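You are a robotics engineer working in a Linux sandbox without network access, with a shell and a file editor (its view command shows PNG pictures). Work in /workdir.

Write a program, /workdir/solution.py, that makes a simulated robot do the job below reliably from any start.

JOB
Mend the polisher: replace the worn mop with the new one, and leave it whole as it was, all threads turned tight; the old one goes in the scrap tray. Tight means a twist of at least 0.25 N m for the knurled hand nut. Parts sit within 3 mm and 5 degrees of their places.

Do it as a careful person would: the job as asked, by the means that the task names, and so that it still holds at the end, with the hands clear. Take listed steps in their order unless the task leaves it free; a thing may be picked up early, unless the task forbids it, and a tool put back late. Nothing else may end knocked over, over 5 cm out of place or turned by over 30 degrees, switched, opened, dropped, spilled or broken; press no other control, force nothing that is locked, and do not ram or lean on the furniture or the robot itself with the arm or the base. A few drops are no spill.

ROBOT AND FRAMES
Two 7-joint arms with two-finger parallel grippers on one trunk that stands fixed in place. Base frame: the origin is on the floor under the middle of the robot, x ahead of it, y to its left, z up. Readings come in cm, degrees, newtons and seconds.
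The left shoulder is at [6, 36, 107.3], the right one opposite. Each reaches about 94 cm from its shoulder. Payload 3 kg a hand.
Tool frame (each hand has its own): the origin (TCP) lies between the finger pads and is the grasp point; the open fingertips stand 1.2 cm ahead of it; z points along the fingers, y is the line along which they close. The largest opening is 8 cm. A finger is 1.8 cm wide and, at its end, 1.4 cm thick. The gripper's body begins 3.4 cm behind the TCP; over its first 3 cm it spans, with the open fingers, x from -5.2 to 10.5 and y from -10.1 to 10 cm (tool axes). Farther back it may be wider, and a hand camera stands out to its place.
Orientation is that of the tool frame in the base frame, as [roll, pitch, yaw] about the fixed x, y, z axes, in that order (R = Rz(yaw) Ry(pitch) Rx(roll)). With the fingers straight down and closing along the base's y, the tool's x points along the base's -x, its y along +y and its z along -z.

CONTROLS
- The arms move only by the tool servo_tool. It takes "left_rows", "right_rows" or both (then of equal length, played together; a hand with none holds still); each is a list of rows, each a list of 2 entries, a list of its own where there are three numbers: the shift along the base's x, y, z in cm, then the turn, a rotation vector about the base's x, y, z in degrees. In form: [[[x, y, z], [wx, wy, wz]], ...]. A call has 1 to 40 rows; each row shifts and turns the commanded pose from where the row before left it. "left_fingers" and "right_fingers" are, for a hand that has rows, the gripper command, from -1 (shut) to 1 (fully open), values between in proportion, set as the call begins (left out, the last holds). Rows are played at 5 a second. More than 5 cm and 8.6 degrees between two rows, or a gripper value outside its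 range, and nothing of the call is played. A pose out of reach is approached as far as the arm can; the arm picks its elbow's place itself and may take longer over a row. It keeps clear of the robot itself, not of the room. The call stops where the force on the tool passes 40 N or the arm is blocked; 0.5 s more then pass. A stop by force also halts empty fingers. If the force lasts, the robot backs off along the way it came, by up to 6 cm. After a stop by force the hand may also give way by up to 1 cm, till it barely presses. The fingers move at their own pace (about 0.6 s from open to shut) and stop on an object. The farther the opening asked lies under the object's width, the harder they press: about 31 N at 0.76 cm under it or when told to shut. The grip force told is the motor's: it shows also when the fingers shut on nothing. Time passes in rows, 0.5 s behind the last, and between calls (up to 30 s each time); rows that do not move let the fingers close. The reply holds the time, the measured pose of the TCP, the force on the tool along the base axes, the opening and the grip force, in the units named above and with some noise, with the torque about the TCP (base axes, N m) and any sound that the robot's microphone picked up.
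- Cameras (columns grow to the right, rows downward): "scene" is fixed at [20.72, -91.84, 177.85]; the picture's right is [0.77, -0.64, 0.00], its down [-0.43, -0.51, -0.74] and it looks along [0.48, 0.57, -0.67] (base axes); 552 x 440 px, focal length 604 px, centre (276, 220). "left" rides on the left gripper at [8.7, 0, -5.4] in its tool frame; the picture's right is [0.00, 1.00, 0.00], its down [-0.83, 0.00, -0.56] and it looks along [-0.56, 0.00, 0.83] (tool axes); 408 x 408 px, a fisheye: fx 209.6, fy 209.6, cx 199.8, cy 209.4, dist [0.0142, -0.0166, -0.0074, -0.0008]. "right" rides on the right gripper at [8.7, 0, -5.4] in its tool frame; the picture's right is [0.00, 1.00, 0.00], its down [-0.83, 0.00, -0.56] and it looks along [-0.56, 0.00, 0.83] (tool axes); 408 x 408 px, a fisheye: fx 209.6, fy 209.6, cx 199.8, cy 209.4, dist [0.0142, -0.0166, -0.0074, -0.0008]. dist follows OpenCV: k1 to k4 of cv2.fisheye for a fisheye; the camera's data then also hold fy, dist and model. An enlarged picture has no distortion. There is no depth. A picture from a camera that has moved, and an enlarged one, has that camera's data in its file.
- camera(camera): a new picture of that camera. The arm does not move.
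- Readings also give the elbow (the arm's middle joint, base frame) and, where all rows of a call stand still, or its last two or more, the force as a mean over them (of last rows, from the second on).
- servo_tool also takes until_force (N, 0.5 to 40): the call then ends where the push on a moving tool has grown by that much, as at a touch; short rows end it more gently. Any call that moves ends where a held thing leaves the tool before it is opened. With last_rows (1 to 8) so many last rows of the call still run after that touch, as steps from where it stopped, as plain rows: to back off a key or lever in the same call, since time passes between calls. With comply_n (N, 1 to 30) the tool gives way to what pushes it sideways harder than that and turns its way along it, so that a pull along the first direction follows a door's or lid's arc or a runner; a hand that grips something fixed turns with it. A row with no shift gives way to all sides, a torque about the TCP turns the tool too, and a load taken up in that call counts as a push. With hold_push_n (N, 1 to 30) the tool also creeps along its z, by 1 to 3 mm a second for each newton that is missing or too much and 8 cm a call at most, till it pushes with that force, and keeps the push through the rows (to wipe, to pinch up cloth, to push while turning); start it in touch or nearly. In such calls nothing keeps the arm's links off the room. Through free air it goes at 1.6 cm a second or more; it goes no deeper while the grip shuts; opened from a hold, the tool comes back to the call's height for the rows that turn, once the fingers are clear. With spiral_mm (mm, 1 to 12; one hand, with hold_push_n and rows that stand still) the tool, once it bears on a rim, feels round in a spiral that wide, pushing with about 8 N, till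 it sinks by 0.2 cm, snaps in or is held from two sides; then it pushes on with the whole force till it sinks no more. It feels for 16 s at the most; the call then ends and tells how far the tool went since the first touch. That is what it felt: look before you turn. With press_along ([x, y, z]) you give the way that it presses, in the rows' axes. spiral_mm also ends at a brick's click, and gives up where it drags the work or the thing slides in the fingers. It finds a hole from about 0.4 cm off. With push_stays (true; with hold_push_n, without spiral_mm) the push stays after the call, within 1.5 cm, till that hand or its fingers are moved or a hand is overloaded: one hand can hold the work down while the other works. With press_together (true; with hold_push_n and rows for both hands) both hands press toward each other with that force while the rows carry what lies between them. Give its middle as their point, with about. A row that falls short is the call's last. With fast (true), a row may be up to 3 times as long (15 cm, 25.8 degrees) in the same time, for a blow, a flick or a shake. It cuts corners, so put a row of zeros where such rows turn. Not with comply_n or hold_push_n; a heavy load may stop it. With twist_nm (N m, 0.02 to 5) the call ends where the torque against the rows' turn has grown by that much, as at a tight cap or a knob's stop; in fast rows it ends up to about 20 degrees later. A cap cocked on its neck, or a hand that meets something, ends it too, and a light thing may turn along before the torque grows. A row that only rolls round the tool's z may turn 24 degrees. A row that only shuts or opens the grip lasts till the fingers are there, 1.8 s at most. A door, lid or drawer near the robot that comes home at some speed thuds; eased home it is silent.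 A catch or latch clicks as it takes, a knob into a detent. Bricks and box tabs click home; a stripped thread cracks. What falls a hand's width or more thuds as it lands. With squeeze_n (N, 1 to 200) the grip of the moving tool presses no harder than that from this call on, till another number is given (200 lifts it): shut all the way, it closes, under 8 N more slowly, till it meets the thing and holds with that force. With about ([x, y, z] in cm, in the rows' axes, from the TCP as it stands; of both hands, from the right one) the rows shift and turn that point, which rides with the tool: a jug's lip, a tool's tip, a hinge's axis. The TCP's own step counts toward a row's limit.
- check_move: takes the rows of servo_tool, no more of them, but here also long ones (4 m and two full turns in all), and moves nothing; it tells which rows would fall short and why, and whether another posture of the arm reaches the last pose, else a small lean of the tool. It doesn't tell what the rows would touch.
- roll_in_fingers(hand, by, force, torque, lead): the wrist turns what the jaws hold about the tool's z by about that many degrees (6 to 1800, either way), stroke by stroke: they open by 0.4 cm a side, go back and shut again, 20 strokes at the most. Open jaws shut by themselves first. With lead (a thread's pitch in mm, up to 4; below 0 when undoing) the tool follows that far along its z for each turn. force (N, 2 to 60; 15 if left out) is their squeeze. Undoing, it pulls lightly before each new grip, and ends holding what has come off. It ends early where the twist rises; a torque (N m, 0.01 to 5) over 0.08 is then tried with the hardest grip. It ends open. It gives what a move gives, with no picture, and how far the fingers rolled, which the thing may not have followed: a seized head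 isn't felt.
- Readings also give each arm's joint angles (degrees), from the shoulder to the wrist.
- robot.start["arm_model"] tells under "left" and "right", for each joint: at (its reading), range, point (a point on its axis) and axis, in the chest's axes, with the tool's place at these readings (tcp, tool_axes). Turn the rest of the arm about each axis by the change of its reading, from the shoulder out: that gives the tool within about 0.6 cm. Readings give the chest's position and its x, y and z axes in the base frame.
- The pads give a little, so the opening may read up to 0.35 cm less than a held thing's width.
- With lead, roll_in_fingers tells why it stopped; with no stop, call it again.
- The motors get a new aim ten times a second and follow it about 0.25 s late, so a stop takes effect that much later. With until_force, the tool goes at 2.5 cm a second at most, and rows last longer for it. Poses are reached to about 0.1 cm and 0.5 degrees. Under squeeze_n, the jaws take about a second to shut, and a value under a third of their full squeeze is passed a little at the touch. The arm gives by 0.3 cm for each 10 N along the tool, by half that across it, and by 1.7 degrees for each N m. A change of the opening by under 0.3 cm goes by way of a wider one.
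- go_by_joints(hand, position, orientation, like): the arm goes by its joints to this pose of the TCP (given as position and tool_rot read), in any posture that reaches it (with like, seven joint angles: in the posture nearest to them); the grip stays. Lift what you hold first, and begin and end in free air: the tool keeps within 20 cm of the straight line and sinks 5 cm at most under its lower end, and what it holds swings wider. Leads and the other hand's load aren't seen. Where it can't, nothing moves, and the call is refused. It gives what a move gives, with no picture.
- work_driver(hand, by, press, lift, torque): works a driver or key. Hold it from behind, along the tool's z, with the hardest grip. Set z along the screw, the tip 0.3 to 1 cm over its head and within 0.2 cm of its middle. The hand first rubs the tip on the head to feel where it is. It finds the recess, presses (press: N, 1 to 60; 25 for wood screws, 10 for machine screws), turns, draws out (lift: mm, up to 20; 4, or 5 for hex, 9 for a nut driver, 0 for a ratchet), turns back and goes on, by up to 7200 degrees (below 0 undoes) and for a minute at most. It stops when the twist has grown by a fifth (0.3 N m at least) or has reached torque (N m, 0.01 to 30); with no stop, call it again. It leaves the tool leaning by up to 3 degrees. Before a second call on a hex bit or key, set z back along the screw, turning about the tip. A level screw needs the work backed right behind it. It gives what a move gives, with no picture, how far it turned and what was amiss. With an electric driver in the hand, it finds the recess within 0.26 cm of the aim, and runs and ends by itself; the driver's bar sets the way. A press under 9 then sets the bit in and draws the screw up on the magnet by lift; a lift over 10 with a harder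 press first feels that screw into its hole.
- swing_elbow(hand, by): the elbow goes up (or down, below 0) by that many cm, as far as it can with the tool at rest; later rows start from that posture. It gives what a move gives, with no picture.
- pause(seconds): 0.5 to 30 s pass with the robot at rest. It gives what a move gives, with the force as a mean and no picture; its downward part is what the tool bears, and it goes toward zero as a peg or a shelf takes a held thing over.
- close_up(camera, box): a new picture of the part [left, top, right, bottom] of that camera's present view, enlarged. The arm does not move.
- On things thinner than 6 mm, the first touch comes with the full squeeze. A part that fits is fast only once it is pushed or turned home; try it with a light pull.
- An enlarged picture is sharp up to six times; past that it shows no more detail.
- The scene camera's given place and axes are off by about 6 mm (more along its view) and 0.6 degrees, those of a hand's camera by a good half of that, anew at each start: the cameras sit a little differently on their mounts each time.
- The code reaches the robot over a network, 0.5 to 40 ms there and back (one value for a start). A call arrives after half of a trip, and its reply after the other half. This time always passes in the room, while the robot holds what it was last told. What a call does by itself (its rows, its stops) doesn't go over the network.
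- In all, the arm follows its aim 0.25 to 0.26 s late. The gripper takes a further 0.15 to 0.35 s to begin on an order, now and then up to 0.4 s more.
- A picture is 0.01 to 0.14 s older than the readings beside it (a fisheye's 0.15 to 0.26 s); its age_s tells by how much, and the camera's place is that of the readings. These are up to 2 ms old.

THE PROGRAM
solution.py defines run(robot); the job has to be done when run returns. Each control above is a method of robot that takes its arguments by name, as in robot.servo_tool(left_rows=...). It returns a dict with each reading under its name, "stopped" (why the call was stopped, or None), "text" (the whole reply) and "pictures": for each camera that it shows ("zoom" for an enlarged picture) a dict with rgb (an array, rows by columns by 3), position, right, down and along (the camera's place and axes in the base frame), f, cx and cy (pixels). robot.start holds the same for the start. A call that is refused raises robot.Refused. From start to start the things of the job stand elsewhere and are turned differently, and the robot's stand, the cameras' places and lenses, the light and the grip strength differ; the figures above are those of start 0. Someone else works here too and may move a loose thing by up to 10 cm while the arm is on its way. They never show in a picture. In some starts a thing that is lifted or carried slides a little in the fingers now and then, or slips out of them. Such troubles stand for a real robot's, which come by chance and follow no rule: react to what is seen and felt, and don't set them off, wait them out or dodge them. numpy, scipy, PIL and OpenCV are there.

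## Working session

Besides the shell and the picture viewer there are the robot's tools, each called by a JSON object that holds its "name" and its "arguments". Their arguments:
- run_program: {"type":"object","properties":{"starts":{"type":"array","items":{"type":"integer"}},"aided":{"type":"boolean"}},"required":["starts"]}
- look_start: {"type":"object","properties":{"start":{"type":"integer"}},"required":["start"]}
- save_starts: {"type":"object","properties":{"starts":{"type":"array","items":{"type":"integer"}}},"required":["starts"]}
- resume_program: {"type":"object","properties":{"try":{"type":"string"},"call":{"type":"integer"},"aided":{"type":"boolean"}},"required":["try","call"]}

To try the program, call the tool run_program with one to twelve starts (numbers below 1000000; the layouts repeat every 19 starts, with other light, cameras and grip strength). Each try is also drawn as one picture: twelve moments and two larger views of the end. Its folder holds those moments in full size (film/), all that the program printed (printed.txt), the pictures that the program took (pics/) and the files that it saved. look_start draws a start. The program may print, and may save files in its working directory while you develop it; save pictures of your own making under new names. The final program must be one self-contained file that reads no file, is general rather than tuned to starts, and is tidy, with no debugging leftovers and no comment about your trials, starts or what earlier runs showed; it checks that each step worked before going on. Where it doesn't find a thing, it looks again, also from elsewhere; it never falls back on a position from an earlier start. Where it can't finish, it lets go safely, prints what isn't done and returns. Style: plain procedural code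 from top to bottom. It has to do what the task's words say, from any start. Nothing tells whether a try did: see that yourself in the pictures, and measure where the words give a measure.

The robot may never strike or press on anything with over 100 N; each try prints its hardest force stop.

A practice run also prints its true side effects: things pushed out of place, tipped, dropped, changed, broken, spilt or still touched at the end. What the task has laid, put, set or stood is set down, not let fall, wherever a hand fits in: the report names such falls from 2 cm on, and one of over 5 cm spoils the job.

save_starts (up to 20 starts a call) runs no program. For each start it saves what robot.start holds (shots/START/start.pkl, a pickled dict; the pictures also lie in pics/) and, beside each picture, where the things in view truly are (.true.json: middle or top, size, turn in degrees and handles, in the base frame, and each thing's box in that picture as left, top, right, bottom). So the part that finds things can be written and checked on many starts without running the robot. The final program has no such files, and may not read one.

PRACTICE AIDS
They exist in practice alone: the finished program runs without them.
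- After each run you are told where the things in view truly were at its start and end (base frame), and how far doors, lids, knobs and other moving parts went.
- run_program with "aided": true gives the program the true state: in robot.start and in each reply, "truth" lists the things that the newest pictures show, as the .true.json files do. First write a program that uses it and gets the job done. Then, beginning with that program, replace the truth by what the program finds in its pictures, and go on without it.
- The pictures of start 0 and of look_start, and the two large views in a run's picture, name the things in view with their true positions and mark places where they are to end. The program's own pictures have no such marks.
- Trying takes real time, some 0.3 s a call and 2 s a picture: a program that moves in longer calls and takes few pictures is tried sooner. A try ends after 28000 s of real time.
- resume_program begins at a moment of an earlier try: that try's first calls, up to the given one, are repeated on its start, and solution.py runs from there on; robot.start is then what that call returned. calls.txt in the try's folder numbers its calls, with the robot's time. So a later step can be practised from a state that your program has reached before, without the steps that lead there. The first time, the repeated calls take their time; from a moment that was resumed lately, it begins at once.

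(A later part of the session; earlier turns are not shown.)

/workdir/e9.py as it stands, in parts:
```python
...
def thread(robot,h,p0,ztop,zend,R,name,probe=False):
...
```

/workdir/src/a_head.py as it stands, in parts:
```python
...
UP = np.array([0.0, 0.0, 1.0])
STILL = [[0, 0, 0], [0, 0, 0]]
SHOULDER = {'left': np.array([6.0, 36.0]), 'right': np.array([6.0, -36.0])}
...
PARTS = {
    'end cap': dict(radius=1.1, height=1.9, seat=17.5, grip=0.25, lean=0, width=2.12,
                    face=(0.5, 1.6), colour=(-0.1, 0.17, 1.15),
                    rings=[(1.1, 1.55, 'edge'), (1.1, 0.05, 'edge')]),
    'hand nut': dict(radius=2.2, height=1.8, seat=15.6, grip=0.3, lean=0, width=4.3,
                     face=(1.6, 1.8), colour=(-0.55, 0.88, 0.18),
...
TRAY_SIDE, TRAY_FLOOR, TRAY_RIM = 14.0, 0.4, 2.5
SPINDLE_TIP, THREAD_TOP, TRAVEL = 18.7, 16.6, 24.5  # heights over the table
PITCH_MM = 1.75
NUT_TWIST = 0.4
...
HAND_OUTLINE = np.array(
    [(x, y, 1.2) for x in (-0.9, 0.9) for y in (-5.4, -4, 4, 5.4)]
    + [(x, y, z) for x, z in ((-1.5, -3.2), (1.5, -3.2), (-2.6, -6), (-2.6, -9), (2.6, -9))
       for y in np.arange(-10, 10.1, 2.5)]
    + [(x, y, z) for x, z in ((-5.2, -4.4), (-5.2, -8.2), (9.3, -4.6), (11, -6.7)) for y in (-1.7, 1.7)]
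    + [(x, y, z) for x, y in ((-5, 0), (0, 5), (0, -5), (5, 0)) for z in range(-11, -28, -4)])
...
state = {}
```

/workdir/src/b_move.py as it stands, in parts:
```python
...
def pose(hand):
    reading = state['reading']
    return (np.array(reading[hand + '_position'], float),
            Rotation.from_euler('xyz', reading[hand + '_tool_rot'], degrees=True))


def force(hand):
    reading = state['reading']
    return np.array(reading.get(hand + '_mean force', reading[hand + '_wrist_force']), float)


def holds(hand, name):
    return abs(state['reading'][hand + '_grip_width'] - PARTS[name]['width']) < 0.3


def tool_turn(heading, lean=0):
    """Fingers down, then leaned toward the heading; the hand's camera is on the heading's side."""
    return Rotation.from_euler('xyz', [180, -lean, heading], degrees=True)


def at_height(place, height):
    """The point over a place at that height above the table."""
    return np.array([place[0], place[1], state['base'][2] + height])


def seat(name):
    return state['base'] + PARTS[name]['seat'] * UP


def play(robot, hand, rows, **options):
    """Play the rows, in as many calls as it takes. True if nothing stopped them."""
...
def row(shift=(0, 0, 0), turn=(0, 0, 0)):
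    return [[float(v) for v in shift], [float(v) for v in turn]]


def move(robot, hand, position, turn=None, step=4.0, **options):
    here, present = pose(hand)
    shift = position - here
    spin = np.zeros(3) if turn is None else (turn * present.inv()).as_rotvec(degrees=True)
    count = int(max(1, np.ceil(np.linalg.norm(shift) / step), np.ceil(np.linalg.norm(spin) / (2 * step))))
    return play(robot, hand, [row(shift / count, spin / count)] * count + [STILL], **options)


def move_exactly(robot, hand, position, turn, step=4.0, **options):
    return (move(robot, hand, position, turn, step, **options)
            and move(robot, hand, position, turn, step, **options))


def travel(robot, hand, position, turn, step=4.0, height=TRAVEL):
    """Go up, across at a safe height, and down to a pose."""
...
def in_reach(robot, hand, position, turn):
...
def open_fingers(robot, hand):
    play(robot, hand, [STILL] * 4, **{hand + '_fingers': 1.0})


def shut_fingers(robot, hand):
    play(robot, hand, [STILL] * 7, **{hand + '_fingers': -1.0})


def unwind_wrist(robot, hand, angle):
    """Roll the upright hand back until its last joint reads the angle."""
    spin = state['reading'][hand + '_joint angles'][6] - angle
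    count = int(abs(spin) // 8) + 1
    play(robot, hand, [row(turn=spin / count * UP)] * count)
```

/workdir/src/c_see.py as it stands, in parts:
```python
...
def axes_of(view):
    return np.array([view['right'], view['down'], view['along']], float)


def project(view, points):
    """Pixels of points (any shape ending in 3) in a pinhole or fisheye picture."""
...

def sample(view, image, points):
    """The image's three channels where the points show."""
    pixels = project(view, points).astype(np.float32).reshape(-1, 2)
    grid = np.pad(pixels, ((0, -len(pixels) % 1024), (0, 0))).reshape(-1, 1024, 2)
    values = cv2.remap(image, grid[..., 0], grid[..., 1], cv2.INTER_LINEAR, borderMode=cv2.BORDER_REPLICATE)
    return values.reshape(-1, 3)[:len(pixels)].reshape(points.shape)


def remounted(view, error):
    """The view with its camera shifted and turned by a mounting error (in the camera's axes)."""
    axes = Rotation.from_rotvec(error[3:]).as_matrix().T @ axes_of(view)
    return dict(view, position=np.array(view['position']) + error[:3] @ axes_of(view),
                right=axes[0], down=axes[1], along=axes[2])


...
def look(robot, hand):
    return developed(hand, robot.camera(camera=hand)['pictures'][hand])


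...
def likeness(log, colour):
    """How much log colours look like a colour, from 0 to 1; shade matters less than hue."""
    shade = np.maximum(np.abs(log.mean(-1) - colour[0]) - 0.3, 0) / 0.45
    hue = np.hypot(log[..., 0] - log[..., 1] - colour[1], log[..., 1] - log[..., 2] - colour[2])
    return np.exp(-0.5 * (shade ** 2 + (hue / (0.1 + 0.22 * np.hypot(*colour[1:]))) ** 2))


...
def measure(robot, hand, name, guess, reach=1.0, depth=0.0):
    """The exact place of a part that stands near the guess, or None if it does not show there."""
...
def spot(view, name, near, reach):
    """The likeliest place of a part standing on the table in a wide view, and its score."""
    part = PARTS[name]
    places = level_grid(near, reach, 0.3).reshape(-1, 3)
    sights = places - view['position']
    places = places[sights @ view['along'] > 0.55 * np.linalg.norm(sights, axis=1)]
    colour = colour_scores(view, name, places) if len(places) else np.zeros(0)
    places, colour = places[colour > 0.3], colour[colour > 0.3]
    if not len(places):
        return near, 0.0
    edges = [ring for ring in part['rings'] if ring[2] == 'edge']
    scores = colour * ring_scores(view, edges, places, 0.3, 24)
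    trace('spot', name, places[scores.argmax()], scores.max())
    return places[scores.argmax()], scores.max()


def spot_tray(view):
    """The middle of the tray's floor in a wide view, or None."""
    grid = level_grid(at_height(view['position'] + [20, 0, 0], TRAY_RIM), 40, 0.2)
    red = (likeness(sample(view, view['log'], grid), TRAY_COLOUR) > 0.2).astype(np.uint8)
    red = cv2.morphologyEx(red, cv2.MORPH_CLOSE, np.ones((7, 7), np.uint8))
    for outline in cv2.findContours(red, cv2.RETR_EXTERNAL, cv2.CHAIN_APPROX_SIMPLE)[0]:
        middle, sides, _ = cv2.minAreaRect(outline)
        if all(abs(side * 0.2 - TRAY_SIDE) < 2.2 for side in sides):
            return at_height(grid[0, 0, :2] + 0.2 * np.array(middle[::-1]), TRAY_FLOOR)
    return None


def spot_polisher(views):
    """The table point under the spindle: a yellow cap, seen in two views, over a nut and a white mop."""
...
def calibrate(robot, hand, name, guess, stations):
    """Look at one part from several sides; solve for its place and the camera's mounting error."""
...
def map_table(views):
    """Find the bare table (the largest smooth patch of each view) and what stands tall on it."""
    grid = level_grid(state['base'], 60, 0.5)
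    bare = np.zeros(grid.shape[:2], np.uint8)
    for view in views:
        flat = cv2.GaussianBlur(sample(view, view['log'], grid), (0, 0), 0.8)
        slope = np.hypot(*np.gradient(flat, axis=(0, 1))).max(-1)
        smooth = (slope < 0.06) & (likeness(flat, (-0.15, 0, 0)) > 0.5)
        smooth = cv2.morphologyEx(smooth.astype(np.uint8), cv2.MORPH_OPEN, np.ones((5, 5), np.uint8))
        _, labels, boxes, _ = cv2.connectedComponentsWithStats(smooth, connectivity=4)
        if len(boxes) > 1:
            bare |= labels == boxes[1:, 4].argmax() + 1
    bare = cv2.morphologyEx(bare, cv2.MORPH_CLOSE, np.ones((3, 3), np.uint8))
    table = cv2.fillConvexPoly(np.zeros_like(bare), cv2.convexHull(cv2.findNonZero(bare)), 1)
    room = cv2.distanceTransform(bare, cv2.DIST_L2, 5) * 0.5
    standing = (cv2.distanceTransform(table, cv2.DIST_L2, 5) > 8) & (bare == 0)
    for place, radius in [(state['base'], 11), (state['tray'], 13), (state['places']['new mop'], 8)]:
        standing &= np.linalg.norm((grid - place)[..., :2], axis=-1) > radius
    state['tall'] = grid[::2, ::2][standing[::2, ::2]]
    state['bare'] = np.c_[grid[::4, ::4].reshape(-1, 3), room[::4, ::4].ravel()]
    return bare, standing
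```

View /tmp/m.png

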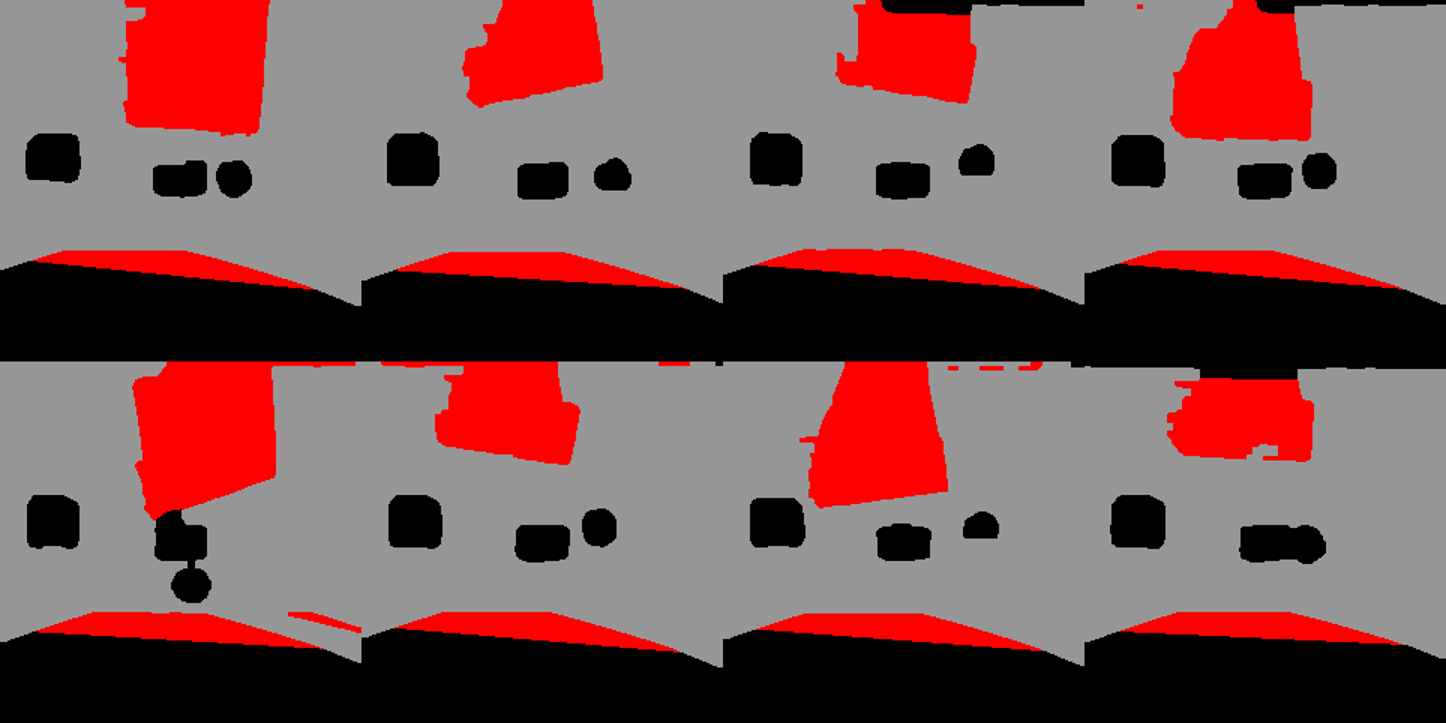

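```bash
cd /workdir && python - <<'E'
s=open('src/c_see.py').read()
s=s.replace('''def sample(view, image, points):''','''def in_view(view, points):
    """Which points lie well inside a wide picture."""
    sights = points - view['position']
    pixels = project(view, points)
    return ((sights @ view['along'] > 0.5 * np.linalg.norm(sights, axis=-1))
            & (pixels > 3).all(-1) & (pixels < np.array(view['rgb'].shape[1::-1]) - 4).all(-1))


def sample(view, image, points):''')
s=s.replace('''    sights = places - view['position']
    places = places[sights @ view['along'] > 0.55 * np.linalg.norm(sights, axis=1)]
''','''    places = places[in_view(view, places)]
''')
s=s.replace("smooth = (slope < 0.06) & (likeness(flat, (-0.15, 0, 0)) > 0.5)","smooth = (slope < 0.06) & (likeness(flat, (-0.15, 0, 0)) > 0.5) & in_view(view, grid)")
s=s.replace('''        middle, sides, _ = cv2.minAreaRect(outline)
        if all(abs(side * 0.2 - TRAY_SIDE) < 2.2 for side in sides):
            return at_height(grid[0, 0, :2] + 0.2 * np.array(middle[::-1]), TRAY_FLOOR)
''','''        corners = grid[0, 0, :2] + 0.2 * cv2.boxPoints(cv2.minAreaRect(outline))[:, ::-1]
        middle, sides = corners.mean(0), np.diff(corners[:3], axis=0)
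        lengths = np.linalg.norm(sides, axis=1)
        if np.all(np.abs(lengths - TRAY_SIDE - 0.7) < 2):
            # The near walls widen the outline; its far edges are the true rim.
            away = np.sign(sides @ (middle - view['position'][:2]))
            return at_height(middle + away * (lengths - TRAY_SIDE) / (2 * lengths) @ sides, TRAY_FLOOR)
''')
open('src/c_see.py','w').write(s)
E
cat > src/d_job.py <<'E'
# ---------------------------------------------------------------- choosing grips and places

def obstacles():
    """Upright cylinders (x, y, radius, top) around all that is known to stand on the table."""
    base, table = state['base'], state['base'][2]
    return np.array([(*point[:2], 0.3, table + 30) for point in state['tall']]
                    + [(*base[:2], 9, table + 4), (*base[:2], 2, table + SPINDLE_TIP),
                       (*state['tray'][:2], 10, table + TRAY_RIM)]
                    + [(*place[:2], PARTS[name]['radius'], place[2] + PARTS[name]['height'])
                       for name, place in state['places'].items()])


def grip_point(name, place, turn):
    """Where the TCP is when the hand, so turned, holds a part that stands at the place."""
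    fingers = turn.apply(UP)
    lowest_corner = 1.2 * abs(fingers[2]) + 0.9 * np.linalg.norm(fingers[:2])
    return place + (PARTS[name]['grip'] + lowest_corner) * UP - 0.55 * fingers * [1, 1, 0]


def clearance(name, place, turn):
    """The gap between the hand at a part and the things that stand elsewhere."""
    things = obstacles()
    things = things[np.linalg.norm(things[:, :2] - place[:2], axis=1) > 2]
    points = (grip_point(name, place, turn) + turn.apply(HAND_OUTLINE))[:, None]
    sideways = np.linalg.norm(points[..., :2] - things[:, :2], axis=-1) - things[:, 2]
    return np.hypot(sideways.clip(0), (points[..., 2] - things[:, 3]).clip(0)).min()


def choose_turn(robot, hand, name, place, least_gap=0.3):
    """A turn of the hand for a part at a place that is in reach and clear of other things, or None."""
    towards = place[:2] - SHOULDER[hand]
    bearing = np.degrees(np.arctan2(towards[1], towards[0]))
    if hand == 'left':
        turns = [tool_turn(180 + bearing + side, -20) for side in (0, 20, -20, 40)]
    elif PARTS[name]['lean']:
        turns = [tool_turn(bearing + side, PARTS[name]['lean']) for side in (60, 50, 70, 40, 80, 30, 20)]
    else:
        turns = [tool_turn(heading) for heading in (180, 210, 150, 240, 120, 270)]
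    gaps = [min(clearance(name, place, turn), 2.0) for turn in turns]
    for index in np.argsort(np.negative(gaps), kind='stable'):
        farther = grip_point(name, place, turns[index]) + np.r_[towards, 0] / np.linalg.norm(towards)
        if gaps[index] >= least_gap and in_reach(robot, hand, farther, turns[index]):
            trace('turn', name, place, turns[index].as_euler('xyz', degrees=True), gaps[index])
            return turns[index]
    return None


def free_place(robot, name, wish):
    """The bare spot nearest to a wished one that leaves the hand room for every part."""
    radius = PARTS[name]['radius']
    spots = state['bare'][state['bare'][:, 3] > max(radius + 2.5, 6.5), :3]
    for other, place in state['places'].items():
        apart = radius + PARTS[other]['radius'] + 6
        spots = spots[np.linalg.norm((spots - place)[:, :2], axis=1) > apart]
    for place in spots[np.argsort(np.linalg.norm((spots - wish)[:, :2], axis=1))][:80]:
        turn = choose_turn(robot, 'right', name, place, least_gap=1.5)
        if turn is not None:
            return place, turn
    raise RuntimeError(f'there is no room for the {name}')


# ---------------------------------------------------------------- finding things

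def look_from(robot, hand, xy, height):
    if not move(robot, hand, np.array([*xy, height]), tool_turn(180)):
        raise RuntimeError('the hand was stopped on its way to look')
    return look(robot, hand)


def survey(robot):
    """Find the polisher, the tray, the new mop and the bare table; calibrate the right camera."""
    views, left_views, base = [], [], None
    for ahead, height in ((66, 108), (74, 112), (58, 114)):
        left_views.append(look_from(robot, 'left', (ahead - 4, 34), height + 2))
        views += [look_from(robot, 'right', (ahead, side), height) for side in (-50, -28, -4)]
        base = spot_polisher(views)
        if base is not None:
            break
    if base is None:
        raise RuntimeError('the polisher was not found')
    stations = [(50, 50, 16), (80, 55, 21), (110, 0, 15), (180, 0, 20), (270, 0, 14), (355, 0, 17), (265, 0, 19)]
    cotton = calibrate(robot, 'right', 'cotton mop', base + PARTS['cotton mop']['seat'] * UP, stations)
    if cotton is None:
        raise RuntimeError('the views of the polisher do not agree')
    state['base'] = cotton - PARTS['cotton mop']['seat'] * UP
    state['places'] = {name: seat(name) for name in PARTS if name != 'new mop'}
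    views = [remounted(view, state['mount error']['right']) for view in views]
    state['tray'] = spot_tray(left_views[-1])
    if state['tray'] is None:
        find_tray(robot)
    place, score = max((spot(view, 'new mop', state['base'], 45) for view in views), key=lambda found: found[1])
    state['places']['new mop'] = place
    if score < 0.3:
        search(robot, 'right', 'new mop')
    map_table(views + left_views)


def find_tray(robot):
    for xy in ((70, 28), (62, 36), (72, 16), (76, 40)):
        tray = spot_tray(look_from(robot, 'left', xy, state['base'][2] + 30))
        trace('tray', tray)
        if tray is not None:
            state['tray'] = tray
            return
    raise RuntimeError('the scrap tray was not found')


def search(robot, hand, name):
    """Look for a part that is not where it was thought to be: close by first, then all over the table."""
    near = at_height(state['places'][name], 0)
    level = state['base'][2] + TRAVEL + 2
    move(robot, hand, np.r_[pose(hand)[0][:2], level])
    stations = [(min(near[0] - 4, 78), near[1])]
    stations += [(ahead, side) for ahead in (64, 76) for side in ((0, 25) if hand == 'left' else (-60, -35, -10))]
    for xy in stations:
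        place, score = spot(look_from(robot, hand, xy, level), name, at_height(xy, 0), 30)
        if score > 0.25:
            state['places'][name] = place
            return
    raise RuntimeError(f'the {name} was not found')


# ---------------------------------------------------------------- handling parts

def grip(robot, hand, name, place, turn):
    """Come down on a part with open fingers and shut them. True if the part is held."""
    position = grip_point(name, place, turn)
    move_exactly(robot, hand, position + 2.5 * UP, turn, 1.0, until_force=8)
    if move_exactly(robot, hand, position, turn, 0.4, until_force=6):
        shut_fingers(robot, hand)
        if holds(hand, name):
            here, turn = pose(hand)
            state['held'][hand] = (name, turn.inv().apply(place - here))
            return True
        open_fingers(robot, hand)
    move(robot, hand, position + 6 * UP)
    return False


def pick_up(robot, hand, name):
    """Take a part from the table, wherever it stands now."""
    for _ in range(6):
        place = state['places'][name]
        turn = choose_turn(robot, hand, name, place)
        if turn is None:
            raise RuntimeError(f'the {name} is out of reach')
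        travel(robot, hand, grip_point(name, place, turn) + 7 * UP, turn)
        seen = measure(robot, hand, name, place, 1.5)
        if seen is None:
            search(robot, hand, name)
            continue
        state['places'][name] = seen
        if grip(robot, hand, name, seen, turn):
            move(robot, hand, pose(hand)[0] + 2 * UP, None, 1.0)
            if holds(hand, name):
                measure(robot, hand, name, held_place(hand), 0.7)
                return
            open_fingers(robot, hand)
    raise RuntimeError(f'the {name} could not be picked up')


def held_place(hand):
    here, turn = pose(hand)
    return here + turn.apply(state['held'][hand][1])


def touch_down(robot, hand, depth, limit=3.0):
    """Lower the hand slowly until what it holds touches. True if it does within the depth."""
    return not play(robot, hand, [row(-0.15 * UP)] * int(depth / 0.15) + [STILL], until_force=limit)


def let_go(robot, hand):
    open_fingers(robot, hand)
    state['held'].pop(hand, None)


def set_down(robot, hand, name, place, turn, height=TRAVEL):
    """Carry the held part to a place and set it down. False if it got lost on the way."""
    position = place - turn.apply(state['held'][hand][1])
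    travel(robot, hand, position + 4 * UP, turn, 2.0, height)
    if holds(hand, name):
        measure(robot, hand, name, held_place(hand), 0.7)
        if move(robot, hand, position + 0.7 * UP, turn, 0.4, until_force=4):
            touch_down(robot, hand, 2.0)
    arrived = holds(hand, name)
    trace('set down', name, arrived, held_place(hand) - place)
    state['places'][name] = at_height(held_place(hand), place[2] - state['base'][2])
    let_go(robot, hand)
    move(robot, hand, pose(hand)[0] + 6 * UP)
    return arrived


def slide(robot, name, height, limit=14):
    """Move the held part along the spindle to a height over the table, giving way to side forces.
    False if it jams or leaves the fingers."""
    stops = 0
    for _ in range(20):
        rest = state['base'][2] + height - held_place('right')[2]
        if abs(rest) < 0.15 or stops > 2 or not holds('right', name):
            break
        side = force('right') * [1, 1, 0]
        count = int(min(np.ceil(abs(rest) / 0.25), 6))
        rows = [row(0.02 * side)] * int(np.linalg.norm(side) > 2)
        rows += [row(np.clip(rest / count, -0.25, 0.25) * UP)] * count + [STILL] * 2
        stops += not play(robot, 'right', rows, until_force=limit)
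    return abs(rest) < 0.15 and holds('right', name)


def roll_nut(robot, degrees, **options):
    """Straighten the open hand over the spindle, then roll the nut along its thread."""
    unwind_wrist(robot, 'right', state['wrist at nut'])
    move_exactly(robot, 'right', np.r_[state['base'][:2], pose('right')[0][2]], tool_turn(180))
    state['reading'] = robot.roll_in_fingers(hand='right', by=degrees, force=22,
                                             lead=float(np.sign(degrees) * PITCH_MM), **options)
    return state['reading']['stopped'] or ''


def unscrew_nut(robot):
    state['wrist at nut'] = state['reading']['right_joint angles'][6]
    open_fingers(robot, 'right')
    for _ in range(8):
        if 'come off' in roll_nut(robot, -540):
            shut_fingers(robot, 'right')
            return
    raise RuntimeError('the hand nut does not come off')


def tighten_nut(robot):
    state['wrist at nut'] = state['reading']['right_joint angles'][6]
    let_go(robot, 'right')
    for _ in range(8):
        if 'twist' in roll_nut(robot, 540, torque=NUT_TWIST):
            break
    unwind_wrist(robot, 'right', state['wrist at nut'])
    trace('nut', pose('right')[0] - grip_point('hand nut', seat('hand nut'), tool_turn(180)))
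    move_exactly(robot, 'right', grip_point('hand nut', seat('hand nut'), tool_turn(180)), tool_turn(180))
    shut_fingers(robot, 'right')
    play(robot, 'right', [row(turn=-0.25 * UP)] * 30, twist_nm=NUT_TWIST)
    play(robot, 'right', [STILL] * 2)


def take_off(robot, name, wish):
    """Take the uppermost part off the spindle and set it down near a wished place."""
    turn = choose_turn(robot, 'right', name, seat(name))
    if turn is None:
        raise RuntimeError(f'the hand cannot get at the {name}')
    travel(robot, 'right', at_height(grip_point(name, seat(name), turn), TRAVEL), turn)
    if not grip(robot, 'right', name, seat(name), turn):
        raise RuntimeError(f'the {name} could not be gripped')
    if name == 'hand nut':
        unscrew_nut(robot)
    if not slide(robot, name, SPINDLE_TIP + 1.2, 25 if name == 'end cap' else 14):
        raise RuntimeError(f'the {name} does not come off the spindle')
    if name == 'hand nut':
        unwind_wrist(robot, 'right', state['wrist at nut'])
    measure(robot, 'right', name, held_place('right'), 0.7)
    del state['places'][name]
    place, turn = free_place(robot, name, wish)
    if not set_down(robot, 'right', name, place, turn):
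        search(robot, 'right', name)


def put_on(robot, name):
    """Fetch a part from the table and put it on the spindle."""
    pick_up(robot, 'right', name)
    turn = choose_turn(robot, 'right', name, seat(name))
    above = at_height(state['base'], SPINDLE_TIP + 1.0)
    travel(robot, 'right', above - turn.apply(state['held']['right'][1]), turn, 2.0)
    if not holds('right', name):
        let_go(robot, 'right')
        search(robot, 'right', name)
        raise RuntimeError(f'the {name} slipped')
    seen = measure(robot, 'right', name, held_place('right'), 0.7)
    if seen is not None and PARTS[name]['lean']:
        here, present = pose('right')
        state['held']['right'] = (name, present.inv().apply(seen - here))
        move_exactly(robot, 'right', above - turn.apply(state['held']['right'][1]), turn)
    rest = THREAD_TOP if name == 'hand nut' else PARTS[name]['seat']
    if not slide(robot, name, rest + (0.7 if name == 'end cap' else 0.35)):
        raise RuntimeError(f'the {name} jams on the spindle')
    touch_down(robot, 'right', 1.5, 20 if name == 'end cap' else 6)
    trace('seated', name, held_place('right') - at_height(state['base'], rest))
    if name == 'hand nut':
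        tighten_nut(robot)
    if name == 'end cap':
        play(robot, 'right', [STILL] * 2)
        play(robot, 'right', [row(0.05 * UP)] * 10, until_force=4)
        play(robot, 'right', [STILL] * 2)
    let_go(robot, 'right')
    state['places'][name] = seat(name)
    move(robot, 'right', at_height(pose('right')[0], TRAVEL), None, 1.0, until_force=10)
    measure(robot, 'right', name, seat(name), 0.5, 1.5)


def scrap_worn_mop(robot):
    """The left hand, which reaches the tray, takes the worn mop from the table and lays it in."""
    name = 'worn mop'
    travel(robot, 'right', at_height(state['base'] + [-16, -22, 0], TRAVEL + 4), tool_turn(180))
    find_tray(robot)
    move(robot, 'left', at_height(state['places'][name], TRAVEL), tool_turn(180))
    stations = [(180, 0, 18), (110, 0, 12), (180, 0, 10), (260, 0, 17), (340, 0, 12), (255, 0, 10)]
    place = calibrate(robot, 'left', name, state['places'][name], stations)
    find_tray(robot)
    pick_up(robot, 'left', name)
    turn = choose_turn(robot, 'left', name, state['tray'])
    set_down(robot, 'left', name, state['tray'], turn, 11)
    trace('in tray', measure(robot, 'left', name, state['tray'], 1.5), state['tray'])
    travel(robot, 'left', at_height((60, 34), TRAVEL + 8), tool_turn(180))


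def run(robot):
    start = robot.start
    state.update({'reading': start, 'camera': {}, 'table colour': {}, 'mount error': {}, 'held': {}})
    for hand in ('left', 'right'):
        here, turn = pose(hand)
        lens = start['pictures'][hand]
        state['camera'][hand] = (lens, turn.inv().apply(lens['position'] - here), turn.inv().apply(axes_of(lens)))
        state['mount error'][hand] = np.zeros(6)
    try:
        survey(robot)
        for name, aside in (('end cap', (-14, -8)), ('hand nut', (-14, 2)), ('clamp flange', (-14, -18)),
                            ('cotton mop', (-11, -32)), ('spacer', (-2, -30)), ('worn mop', (-6, 22))):
            take_off(robot, name, state['base'] + [*aside, 0])
        scrap_worn_mop(robot)
        for name in ('new mop', 'spacer', 'cotton mop', 'clamp flange', 'hand nut', 'end cap'):
            put_on(robot, name)
        travel(robot, 'right', at_height(state['base'] + [-16, -10, 0], TRAVEL + 6), tool_turn(180))
    except RuntimeError as trouble:
        print('Not finished:', trouble)
E
cat > src/z_dev.py <<'E'


# ---- practice logging
import pickle, traceback
np.set_printoptions(precision=2, suppress=True, linewidth=220)
LOG = open('log.txt', 'w', buffering=1)
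def trace(*a):
    print('#', *[round(float(v), 2) if isinstance(v, (float, np.floating)) else v for v in a], file=LOG)
class Spy:
    def __init__(s, robot):
        s.robot, s.start, s.Refused, s.n, s.last, s.hand = robot, robot.start, robot.Refused, 0, {}, 'right'
    def __getattr__(s, m):
        def call(**kw):
            r = getattr(s.robot, m)(**kw); s.n += 1
            if m in ('servo_tool', 'roll_in_fingers', 'pause'):
                h = s.hand = 'left' if 'left_rows' in kw or kw.get('hand') == 'left' else 'right'
                heard = [l for l in r['text'].split('\n') if 'heard' in l]
                o = {k.replace(h + '_', ''): (len(v) if 'rows' in k else v) for k, v in kw.items()}
                print(s.n, h[0], r['t'], r[h + '_position'], r[h + '_tool_rot'], 'F', r.get(h + '_mean force', r[h + '_wrist_force']), 'Tz', r[h + '_ft_torque'][2],
                      'w', r[h + '_grip_width'], r[h + '_gripper_force'], 'q7', r[h + '_joint angles'][6], o, (r['stopped'] or '')[:110], *heard, file=LOG)
            elif m == 'check_move':
                if 'every row is in reach' not in r['text']: print(s.n, 'out of reach', file=LOG)
            else: print(s.n, m, file=LOG)
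            p, R = None, None
            if s.hand + '_position' in r: p = np.array(r[s.hand + '_position']); R = Rotation.from_euler('xyz', r[s.hand + '_tool_rot'], degrees=True)
            seen = set()
            for t in sorted(r.get('truth') or [], key=lambda t: 0):
                c = np.array(t.get('centre', t.get('top')), float)
                if t['name'] == 'clamp flange' and abs(c[2] - 79.4) < 0.06 and abs(c[0] - 78.5) < 0.06: continue
                old = s.last.get(t['name']); tilt = t.get('tilt') or 0
                rel = None if p is None else R.inv().apply(c - p)
                held = rel is not None and np.linalg.norm(rel) < 3.5 and 1 < r[s.hand + '_grip_width'] < 5.6 and r[s.hand + '_gripper_force'] > 3
                if p is None and old is not None and np.linalg.norm(c - old[0]) < 0.15: continue
                if old is not None:
                    if held and old[2] is not None:
                        if np.linalg.norm(rel - old[2]) > 0.17 or abs(tilt - old[1]) > 1: print('   !! in hand', t['name'], 'by', R.apply(rel - old[2]), 'tilt', tilt, file=LOG)
                        else: rel, tilt = old[2], old[1]
                    elif not held and (np.linalg.norm(c - old[0]) > 0.15 or abs(tilt - old[1]) > 1): print('   !! moved', t['name'], old[0], '->', c, 'tilt', tilt, file=LOG)
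                s.last[t['name']] = (c, tilt, rel if held else None)
            return r
        return call
real_run = run
def run(robot):
    try: real_run(Spy(robot))
    except Exception: traceback.print_exc(); traceback.print_exc(file=LOG)
    pickle.dump({k: v for k, v in state.items() if k not in ('reading', 'camera')}, open('state.pkl', 'wb'))
E
cat > dev.sh <<'E'
#!/bin/bash
cd /workdir && cat src/a_head.py src/b_move.py src/c_see.py src/d_job.py src/z_dev.py > solution.py && python -m py_compile solution.py
E
chmod +x dev.sh; ./dev.sh; python t1.py | grep ' mop .*tray'
```

```text
  mop [ 0.2 -0.2 -1.6] 0.6203455976661654 tray [-0.98  0.62  0.  ] [85.32 22.61 74.4 ] 0.9483351707458496
  mop [-0.3 -0.4 -1.6] 0.6548175987152481 tray [-0.63  0.34  0.  ] [84.45 26.86 74.4 ] 0.620197057723999
  mop [-0.7  0.2 -1.6] 0.620755729514025 tray [-0.28  0.1   0.  ] [84.09 22.7  74.4 ] 0.5532455444335938
  mop [-0.5  0.5 -1.6] 0.6366476835800201 tray [-1.42  0.49  0.  ] [83.87 22.29 74.4 ] 1.0466856956481934
  mop [-0.3 -0.5 -1.6] 0.6182676311548252 tray [-0.61  0.1   0.  ] [83.93 26.99 74.4 ] 0.5660123825073242
  mop [-0.8 -0.3 -1.6] 0.6074315191355102 tray [-0.78  0.23  0.  ] [83.94 22.5  74.4 ] 0.5418694019317627
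  mop [-1.1  0.  -1.6] 0.5868553112520255 tray [-0.23  0.04  0.  ] [82.73 22.01 74.4 ] 0.605844259262085
  mop [-0.6 -0.6 -1.6] 0.6707554380628491 tray [-1.02  0.32  0.  ] [83.81 27.17 74.4 ] 0.5707242488861084
```

{"name": "run_program", "arguments": {"starts": [0], "aided": true}}

```text
start 0: the program ran to its end; ended at 1085 s after 464 calls; force stops 0; side effects: none; picture: runs/015_start0/film.png
truly, at the start (base frame, cm): new mop middle [78.3, -36.8, 75.6], turned 16.0 degrees; cotton mop middle [78.5, -19.0, 86.8], turned -90.0 degrees; clamp flange middle [78.5, -19.0, 89.0], turned -90.0 degrees; knurled hand nut middle [78.5, -19.0, 90.5], turned -90.0 degrees; end cap middle [78.5, -19.0, 92.4], turned -90.0 degrees; worn mop middle [78.5, -19.0, 81.6], turned -90.0 degrees; scrap tray top [84.5, 23.0, 74.4], turned -90.0 degrees
truly, at the end (base frame, cm): clamp flange middle [78.5, -19.0, 79.4], turned -90.0 degrees; new mop middle [78.5, -19.0, 81.6], turned 50.0 degrees; spacer middle [78.5, -19.0, 84.2], turned -90.0 degrees; cotton mop middle [78.6, -19.0, 86.8], turned -90.0 degrees; clamp flange middle [78.5, -19.0, 89.0], turned -90.0 degrees; knurled hand nut middle [78.5, -19.0, 90.5], turned -112.0 degrees; end cap middle [78.5, -19.0, 92.4], turned -90.0 degrees; worn mop middle [83.7, 23.4, 76.0], turned -66.0 degrees; scrap tray top [84.5, 23.0, 74.4], turned -90.0 degrees; scrap tray middle [84.5, 23.0, 75.2], turned -90.0 degrees
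```

```bash
cd /workdir; cat runs/015_start0/printed.txt | tail; grep -E '^#|!!|heard|stopped|reach|twist|come off' runs/015_start0/log.txt | cut -c1-250 | sed 's/{[^}]*}//' | head -150
```

```text
   !! moved scrap tray [84.5 23.  74.4] -> [84.5 23.  75.2] tilt 0
   !! moved scrap tray [84.5 23.  75.2] -> [84.5 23.  74.4] tilt 0
   !! moved scrap tray [84.5 23.  74.4] -> [84.5 23.  75.2] tilt 0
   !! moved scrap tray [84.5 23.  75.2] -> [84.5 23.  74.4] tilt 0
   !! moved scrap tray [84.5 23.  74.4] -> [84.5 23.  75.2] tilt 0
   !! moved scrap tray [84.5 23.  75.2] -> [84.5 23.  74.4] tilt 0
   !! moved scrap tray [84.5 23.  74.4] -> [84.5 23.  75.2] tilt 0
   !! moved scrap tray [84.5 23.  75.2] -> [84.5 23.  74.4] tilt 0
   !! moved scrap tray [84.5 23.  74.4] -> [84.5 23.  75.2] tilt 0
   !! moved scrap tray [84.5 23.  75.2] -> [84.5 23.  74.4] tilt 0
   !! moved scrap tray [84.5 23.  74.4] -> [84.5 23.  75.2] tilt 0
   !! moved scrap tray [84.5 23.  75.2] -> [84.5 23.  74.4] tilt 0
   !! moved scrap tray [84.5 23.  74.4] -> [84.5 23.  75.2] tilt 0
   !! moved scrap tray [84.5 23.  75.2] -> [84.5 23.  74.4] tilt 0
   !! moved scrap tray [84.5 23.  74.4] -> [84.5 23.  75.2] tilt 0
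# polisher [ 79.49 -19.13  73.5 ] 0.43
# polisher [ 79.13 -19.44  73.57] 0.44
# polisher [ 78.93 -19.29  73.76] 0.43
   !! moved scrap tray [84.5 23.  75.2] -> [84.5 23.  74.4] tilt 0
   !! moved scrap tray [84.5 23.  74.4] -> [84.5 23.  75.2] tilt 0
   !! moved scrap tray [84.5 23.  75.2] -> [84.5 23.  74.4] tilt 0
   !! moved scrap tray [84.5 23.  74.4] -> [84.5 23.  75.2] tilt 0
   !! moved scrap tray [84.5 23.  75.2] -> [84.5 23.  74.4] tilt 0
   !! moved scrap tray [84.5 23.  74.4] -> [84.5 23.  75.2] tilt 0
# calibrate [ 78.5  -18.98  84.73] 0.63
   !! moved scrap tray [84.5 23.  75.2] -> [84.5 23.  74.4] tilt 0
   !! moved scrap tray [84.5 23.  74.4] -> [84.5 23.  75.2] tilt 0
   !! moved scrap tray [84.5 23.  75.2] -> [84.5 23.  74.4] tilt 0
   !! moved scrap tray [84.5 23.  74.4] -> [84.5 23.  75.2] tilt 0
   !! moved scrap tray [84.5 23.  75.2] -> [84.5 23.  74.4] tilt 0
   !! moved scrap tray [84.5 23.  74.4] -> [84.5 23.  75.2] tilt 0
# calibrate [ 78.53 -19.05  84.73] 0.65
   !! moved scrap tray [84.5 23.  75.2] -> [84.5 23.  74.4] tilt 0
   !! moved scrap tray [84.5 23.  74.4] -> [84.5 23.  75.2] tilt 0
   !! moved scrap tray [84.5 23.  75.2] -> [84.5 23.  74.4] tilt 0
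   !! moved scrap tray [84.5 23.  74.4] -> [84.5 23.  75.2] tilt 0
   !! moved scrap tray [84.5 23.  75.2] -> [84.5 23.  74.4] tilt 0
   !! moved scrap tray [84.5 23.  74.4] -> [84.5 23.  75.2] tilt 0
# calibrate [ 78.85 -19.42  84.88] 0.46
   !! moved scrap tray [84.5 23.  75.2] -> [84.5 23.  74.4] tilt 0
   !! moved scrap tray [84.5 23.  74.4] -> [84.5 23.  75.2] tilt 0
   !! moved scrap tray [84.5 23.  75.2] -> [84.5 23.  74.4] tilt 0
   !! moved scrap tray [84.5 23.  74.4] -> [84.5 23.  75.2] tilt 0
   !! moved scrap tray [84.5 23.  75.2] -> [84.5 23.  74.4] tilt 0
   !! moved scrap tray [84.5 23.  74.4] -> [84.5 23.  75.2] tilt 0
# calibrate [ 79.16 -18.9   84.94] 0.48
   !! moved scrap tray [84.5 23.  75.2] -> [84.5 23.  74.4] tilt 0
   !! moved scrap tray [84.5 23.  74.4] -> [84.5 23.  75.2] tilt 0
   !! moved scrap tray [84.5 23.  75.2] -> [84.5 23.  74.4] tilt 0
   !! moved scrap tray [84.5 23.  74.4] -> [84.5 23.  75.2] tilt 0
   !! moved scrap tray [84.5 23.  75.2] -> [84.5 23.  74.4] tilt 0
   !! moved scrap tray [84.5 23.  74.4] -> [84.5 23.  75.2] tilt 0
# calibrate [ 78.58 -18.4   84.88] 0.43
   !! moved scrap tray [84.5 23.  75.2] -> [84.5 23.  74.4] tilt 0
   !! moved scrap tray [84.5 23.  74.4] -> [84.5 23.  75.2] tilt 0
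   !! moved scrap tray [84.5 23.  75.2] -> [84.5 23.  74.4] tilt 0
   !! moved scrap tray [84.5 23.  74.4] -> [84.5 23.  75.2] tilt 0
   !! moved scrap tray [84.5 23.  75.2] -> [84.5 23.  74.4] tilt 0
   !! moved scrap tray [84.5 23.  74.4] -> [84.5 23.  75.2] tilt 0
# calibrate [ 78.09 -18.94  84.95] 0.47
   !! moved scrap tray [84.5 23.  75.2] -> [84.5 23.  74.4] tilt 0
   !! moved scrap tray [84.5 23.  74.4] -> [84.5 23.  75.2] tilt 0
   !! moved scrap tray [84.5 23.  75.2] -> [84.5 23.  74.4] tilt 0
   !! moved scrap tray [84.5 23.  74.4] -> [84.5 23.  75.2] tilt 0
   !! moved scrap tray [84.5 23.  75.2] -> [84.5 23.  74.4] tilt 0
   !! moved scrap tray [84.5 23.  74.4] -> [84.5 23.  75.2] tilt 0
# calibrate [ 78.61 -18.36  84.88] 0.47
# calibrated [ -0.07  -0.06  -0.55   0.01   0.    -0.01  78.61 -18.94  85.26] [1.26 0.66 0.89 0.96 0.42 0.54 0.45]
# spot new mop [ 78.31 -36.94  74.06] 0.64
# spot new mop [ 78.01 -36.64  74.06] 0.62
# spot new mop [ 78.01 -36.64  74.06] 0.64
   !! moved scrap tray [84.5 23.  75.2] -> [84.5 23.  74.4] tilt 0
   !! moved scrap tray [84.5 23.  74.4] -> [84.5 23.  75.2] tilt 0
# turn end cap [ 78.61 -18.94  91.56] [180.   0. 180.] 2.0
   !! moved scrap tray [84.5 23.  75.2] -> [84.5 23.  74.4] tilt 0
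   !! moved scrap tray [84.5 23.  74.4] -> [84.5 23.  75.2] tilt 0
   !! moved scrap tray [84.5 23.  75.2] -> [84.5 23.  74.4] tilt 0
   !! moved scrap tray [84.5 23.  74.4] -> [84.5 23.  75.2] tilt 0
   !! moved scrap tray [84.5 23.  75.2] -> [84.5 23.  74.4] tilt 0
   !! moved scrap tray [84.5 23.  74.4] -> [84.5 23.  75.2] tilt 0
   !! moved scrap tray [84.5 23.  75.2] -> [84.5 23.  74.4] tilt 0
   !! moved scrap tray [84.5 23.  74.4] -> [84.5 23.  75.2] tilt 0
   !! moved scrap tray [84.5 23.  75.2] -> [84.5 23.  74.4] tilt 0
   !! moved scrap tray [84.5 23.  74.4] -> [84.5 23.  75.2] tilt 0
   !! moved scrap tray [84.5 23.  75.2] -> [84.5 23.  74.4] tilt 0
   !! moved scrap tray [84.5 23.  74.4] -> [84.5 23.  75.2] tilt 0
   !! moved scrap tray [84.5 23.  75.2] -> [84.5 23.  74.4] tilt 0
   !! moved scrap tray [84.5 23.  74.4] -> [84.5 23.  75.2] tilt 0
   !! moved scrap tray [84.5 23.  75.2] -> [84.5 23.  74.4] tilt 0
   !! moved scrap tray [84.5 23.  74.4] -> [84.5 23.  75.2] tilt 0
39 r 56.7 [78.65, -18.96, 94.56] [-179.8, 0.1, -180.0] F [-0.34, -0.02, -0.24] Tz 0.02 w 2.12 30.9 q7 14.3   heard: pop
   !! moved scrap tray [84.5 23.  75.2] -> [84.5 23.  74.4] tilt 0
   !! moved scrap tray [84.5 23.  74.4] -> [84.5 23.  75.2] tilt 0
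   !! moved scrap tray [84.5 23.  75.2] -> [84.5 23.  74.4] tilt 0
   !! moved scrap tray [84.5 23.  74.4] -> [84.5 23.  75.2] tilt 0
   !! moved scrap tray [84.5 23.  75.2] -> [84.5 23.  74.4] tilt 0
   !! moved scrap tray [84.5 23.  74.4] -> [84.5 23.  75.2] tilt 0
# measure end cap [ 78.77 -18.94  94.02] [ 0.05 -0.01  0.  ] 0.62 0.07
   !! moved scrap tray [84.5 23.  75.2] -> [84.5 23.  74.4] tilt 0
   !! moved scrap tray [84.5 23.  74.4] -> [84.5 23.  75.2] tilt 0
# turn end cap [ 64.61 -26.94  74.06] [180.   0. 180.] 2.0
   !! moved scrap tray [84.5 23.  75.2] -> [84.5 23.  74.4] tilt 0
   !! moved scrap tray [84.5 23.  74.4] -> [84.5 23.  75.2] tilt 0
   !! moved scrap tray [84.5 23.  75.2] -> [84.5 23.  74.4] tilt 0
   !! moved scrap tray [84.5 23.  74.4] -> [84.5 23.  75.2] tilt 0
   !! moved scrap tray [84.5 23.  75.2] -> [84.5 23.  74.4] tilt 0
   !! moved scrap tray [84.5 23.  74.4] -> [84.5 23.  75.2] tilt 0
   !! moved scrap tray [84.5 23.  75.2] -> [84.5 23.  74.4] tilt 0
   !! moved scrap tray [84.5 23.  74.4] -> [84.5 23.  75.2] tilt 0
   !! moved scrap tray [84.5 23.  75.2] -> [84.5 23.  74.4] tilt 0
   !! moved scrap tray [84.5 23.  74.4] -> [84.5 23.  75.2] tilt 0
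# measure end cap [ 64.62 -26.87  78.03] [ 0.05 -0.02  0.  ] 0.62 0.1
   !! moved scrap tray [84.5 23.  75.2] -> [84.5 23.  74.4] tilt 0
   !! moved scrap tray [84.5 23.  74.4] -> [84.5 23.  75.2] tilt 0
49 r 70.6 [64.77, -26.99, 75.59] [-179.9, 0.0, 179.7] F [-0.2, -0.3, 1.1] Tz 0.0 w 2.12 31.7 q7 10.2  stopped in row 7 (right hand): the force on the tool changed by as much as was asked; the commanded pose now l
   !! moved scrap tray [84.5 23.  75.2] -> [84.5 23.  74.4] tilt 0
   !! moved scrap tray [84.5 23.  74.4] -> [84.5 23.  75.2] tilt 0
# set down end cap True [ 0.21  0.02 -0.02]
   !! moved scrap tray [84.5 23.  75.2] -> [84.5 23.  74.4] tilt 0
   !! moved scrap tray [84.5 23.  74.4] -> [84.5 23.  75.2] tilt 0
   !! moved scrap tray [84.5 23.  75.2] -> [84.5 23.  74.4] tilt 0
   !! moved scrap tray [84.5 23.  74.4] -> [84.5 23.  75.2] tilt 0
   !! moved scrap tray [84.5 23.  75.2] -> [84.5 23.  74.4] tilt 0
   !! moved scrap tray [84.5 23.  74.4] -> [84.5 23.  75.2] tilt 0
# turn hand nut [ 78.61 -18.94  89.66] [180.   0. 180.] 2.0
   !! moved scrap tray [84.5 23.  75.2] -> [84.5 23.  74.4] tilt 0
   !! moved scrap tray [84.5 23.  74.4] -> [84.5 23.  75.2] tilt 0
   !! moved scrap tray [84.5 23.  75.2] -> [84.5 23.  74.4] tilt 0
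   !! moved scrap tray [84.5 23.  74.4] -> [84.5 23.  75.2] tilt 0
   !! moved scrap tray [84.5 23.  75.2] -> [84.5 23.  74.4] tilt 0
   !! moved scrap tray [84.5 23.  74.4] -> [84.5 23.  75.2] tilt 0
   !! moved scrap tray [84.5 23.  75.2] -> [84.5 23.  74.4] tilt 0
   !! moved scrap tray [84.5 23.  74.4] -> [84.5 23.  75.2] tilt 0
   !! moved scrap tray [84.5 23.  75.2] -> [84.5 23.  74.4] tilt 0
   !! moved scrap tray [84.5 23.  74.4] -> [84.5 23.  75.2] tilt 0
   !! moved scrap tray [84.5 23.  75.2] -> [84.5 23.  74.4] tilt 0
   !! moved scrap tray [84.5 23.  74.4] -> [84.5 23.  75.2] tilt 0
   !! moved scrap tray [84.5 23.  75.2] -> [84.5 23.  74.4] tilt 0
   !! moved scrap tray [84.5 23.  74.4] -> [84.5 23.  75.2] tilt 0
   !! moved scrap tray [84.5 23.  75.2] -> [84.5 23.  74.4] tilt 0
   !! moved scrap tray [84.5 23.  74.4] -> [84.5 23.  75.2] tilt 0
   !! moved scrap tray [84.5 23.  75.2] -> [84.5 23.  74.4] tilt 0
   !! moved scrap tray [84.5 23.  74.4] -> [84.5 23.  75.2] tilt 0
   !! moved scrap tray [84.5 23.  75.2] -> [84.5 23.  74.4] tilt 0
   !! moved scrap tray [84.5 23.  74.4] -> [84.5 23.  75.2] tilt 0
   !! moved scrap tray [84.5 23.  75.2] -> [84.5 23.  74.4] tilt 0
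   !! moved scrap tray [84.5 23.  74.4] -> [84.5 23.  75.2] tilt 0
   !! moved scrap tray [84.5 23.  75.2] -> [84.5 23.  74.4] tilt 0
   !! moved scrap tray [84.5 23.  74.4] -> [84.5 23.  75.2] tilt 0
   !! moved scrap tray [84.5 23.  75.2] -> [84.5 23.  74.4] tilt 0
```

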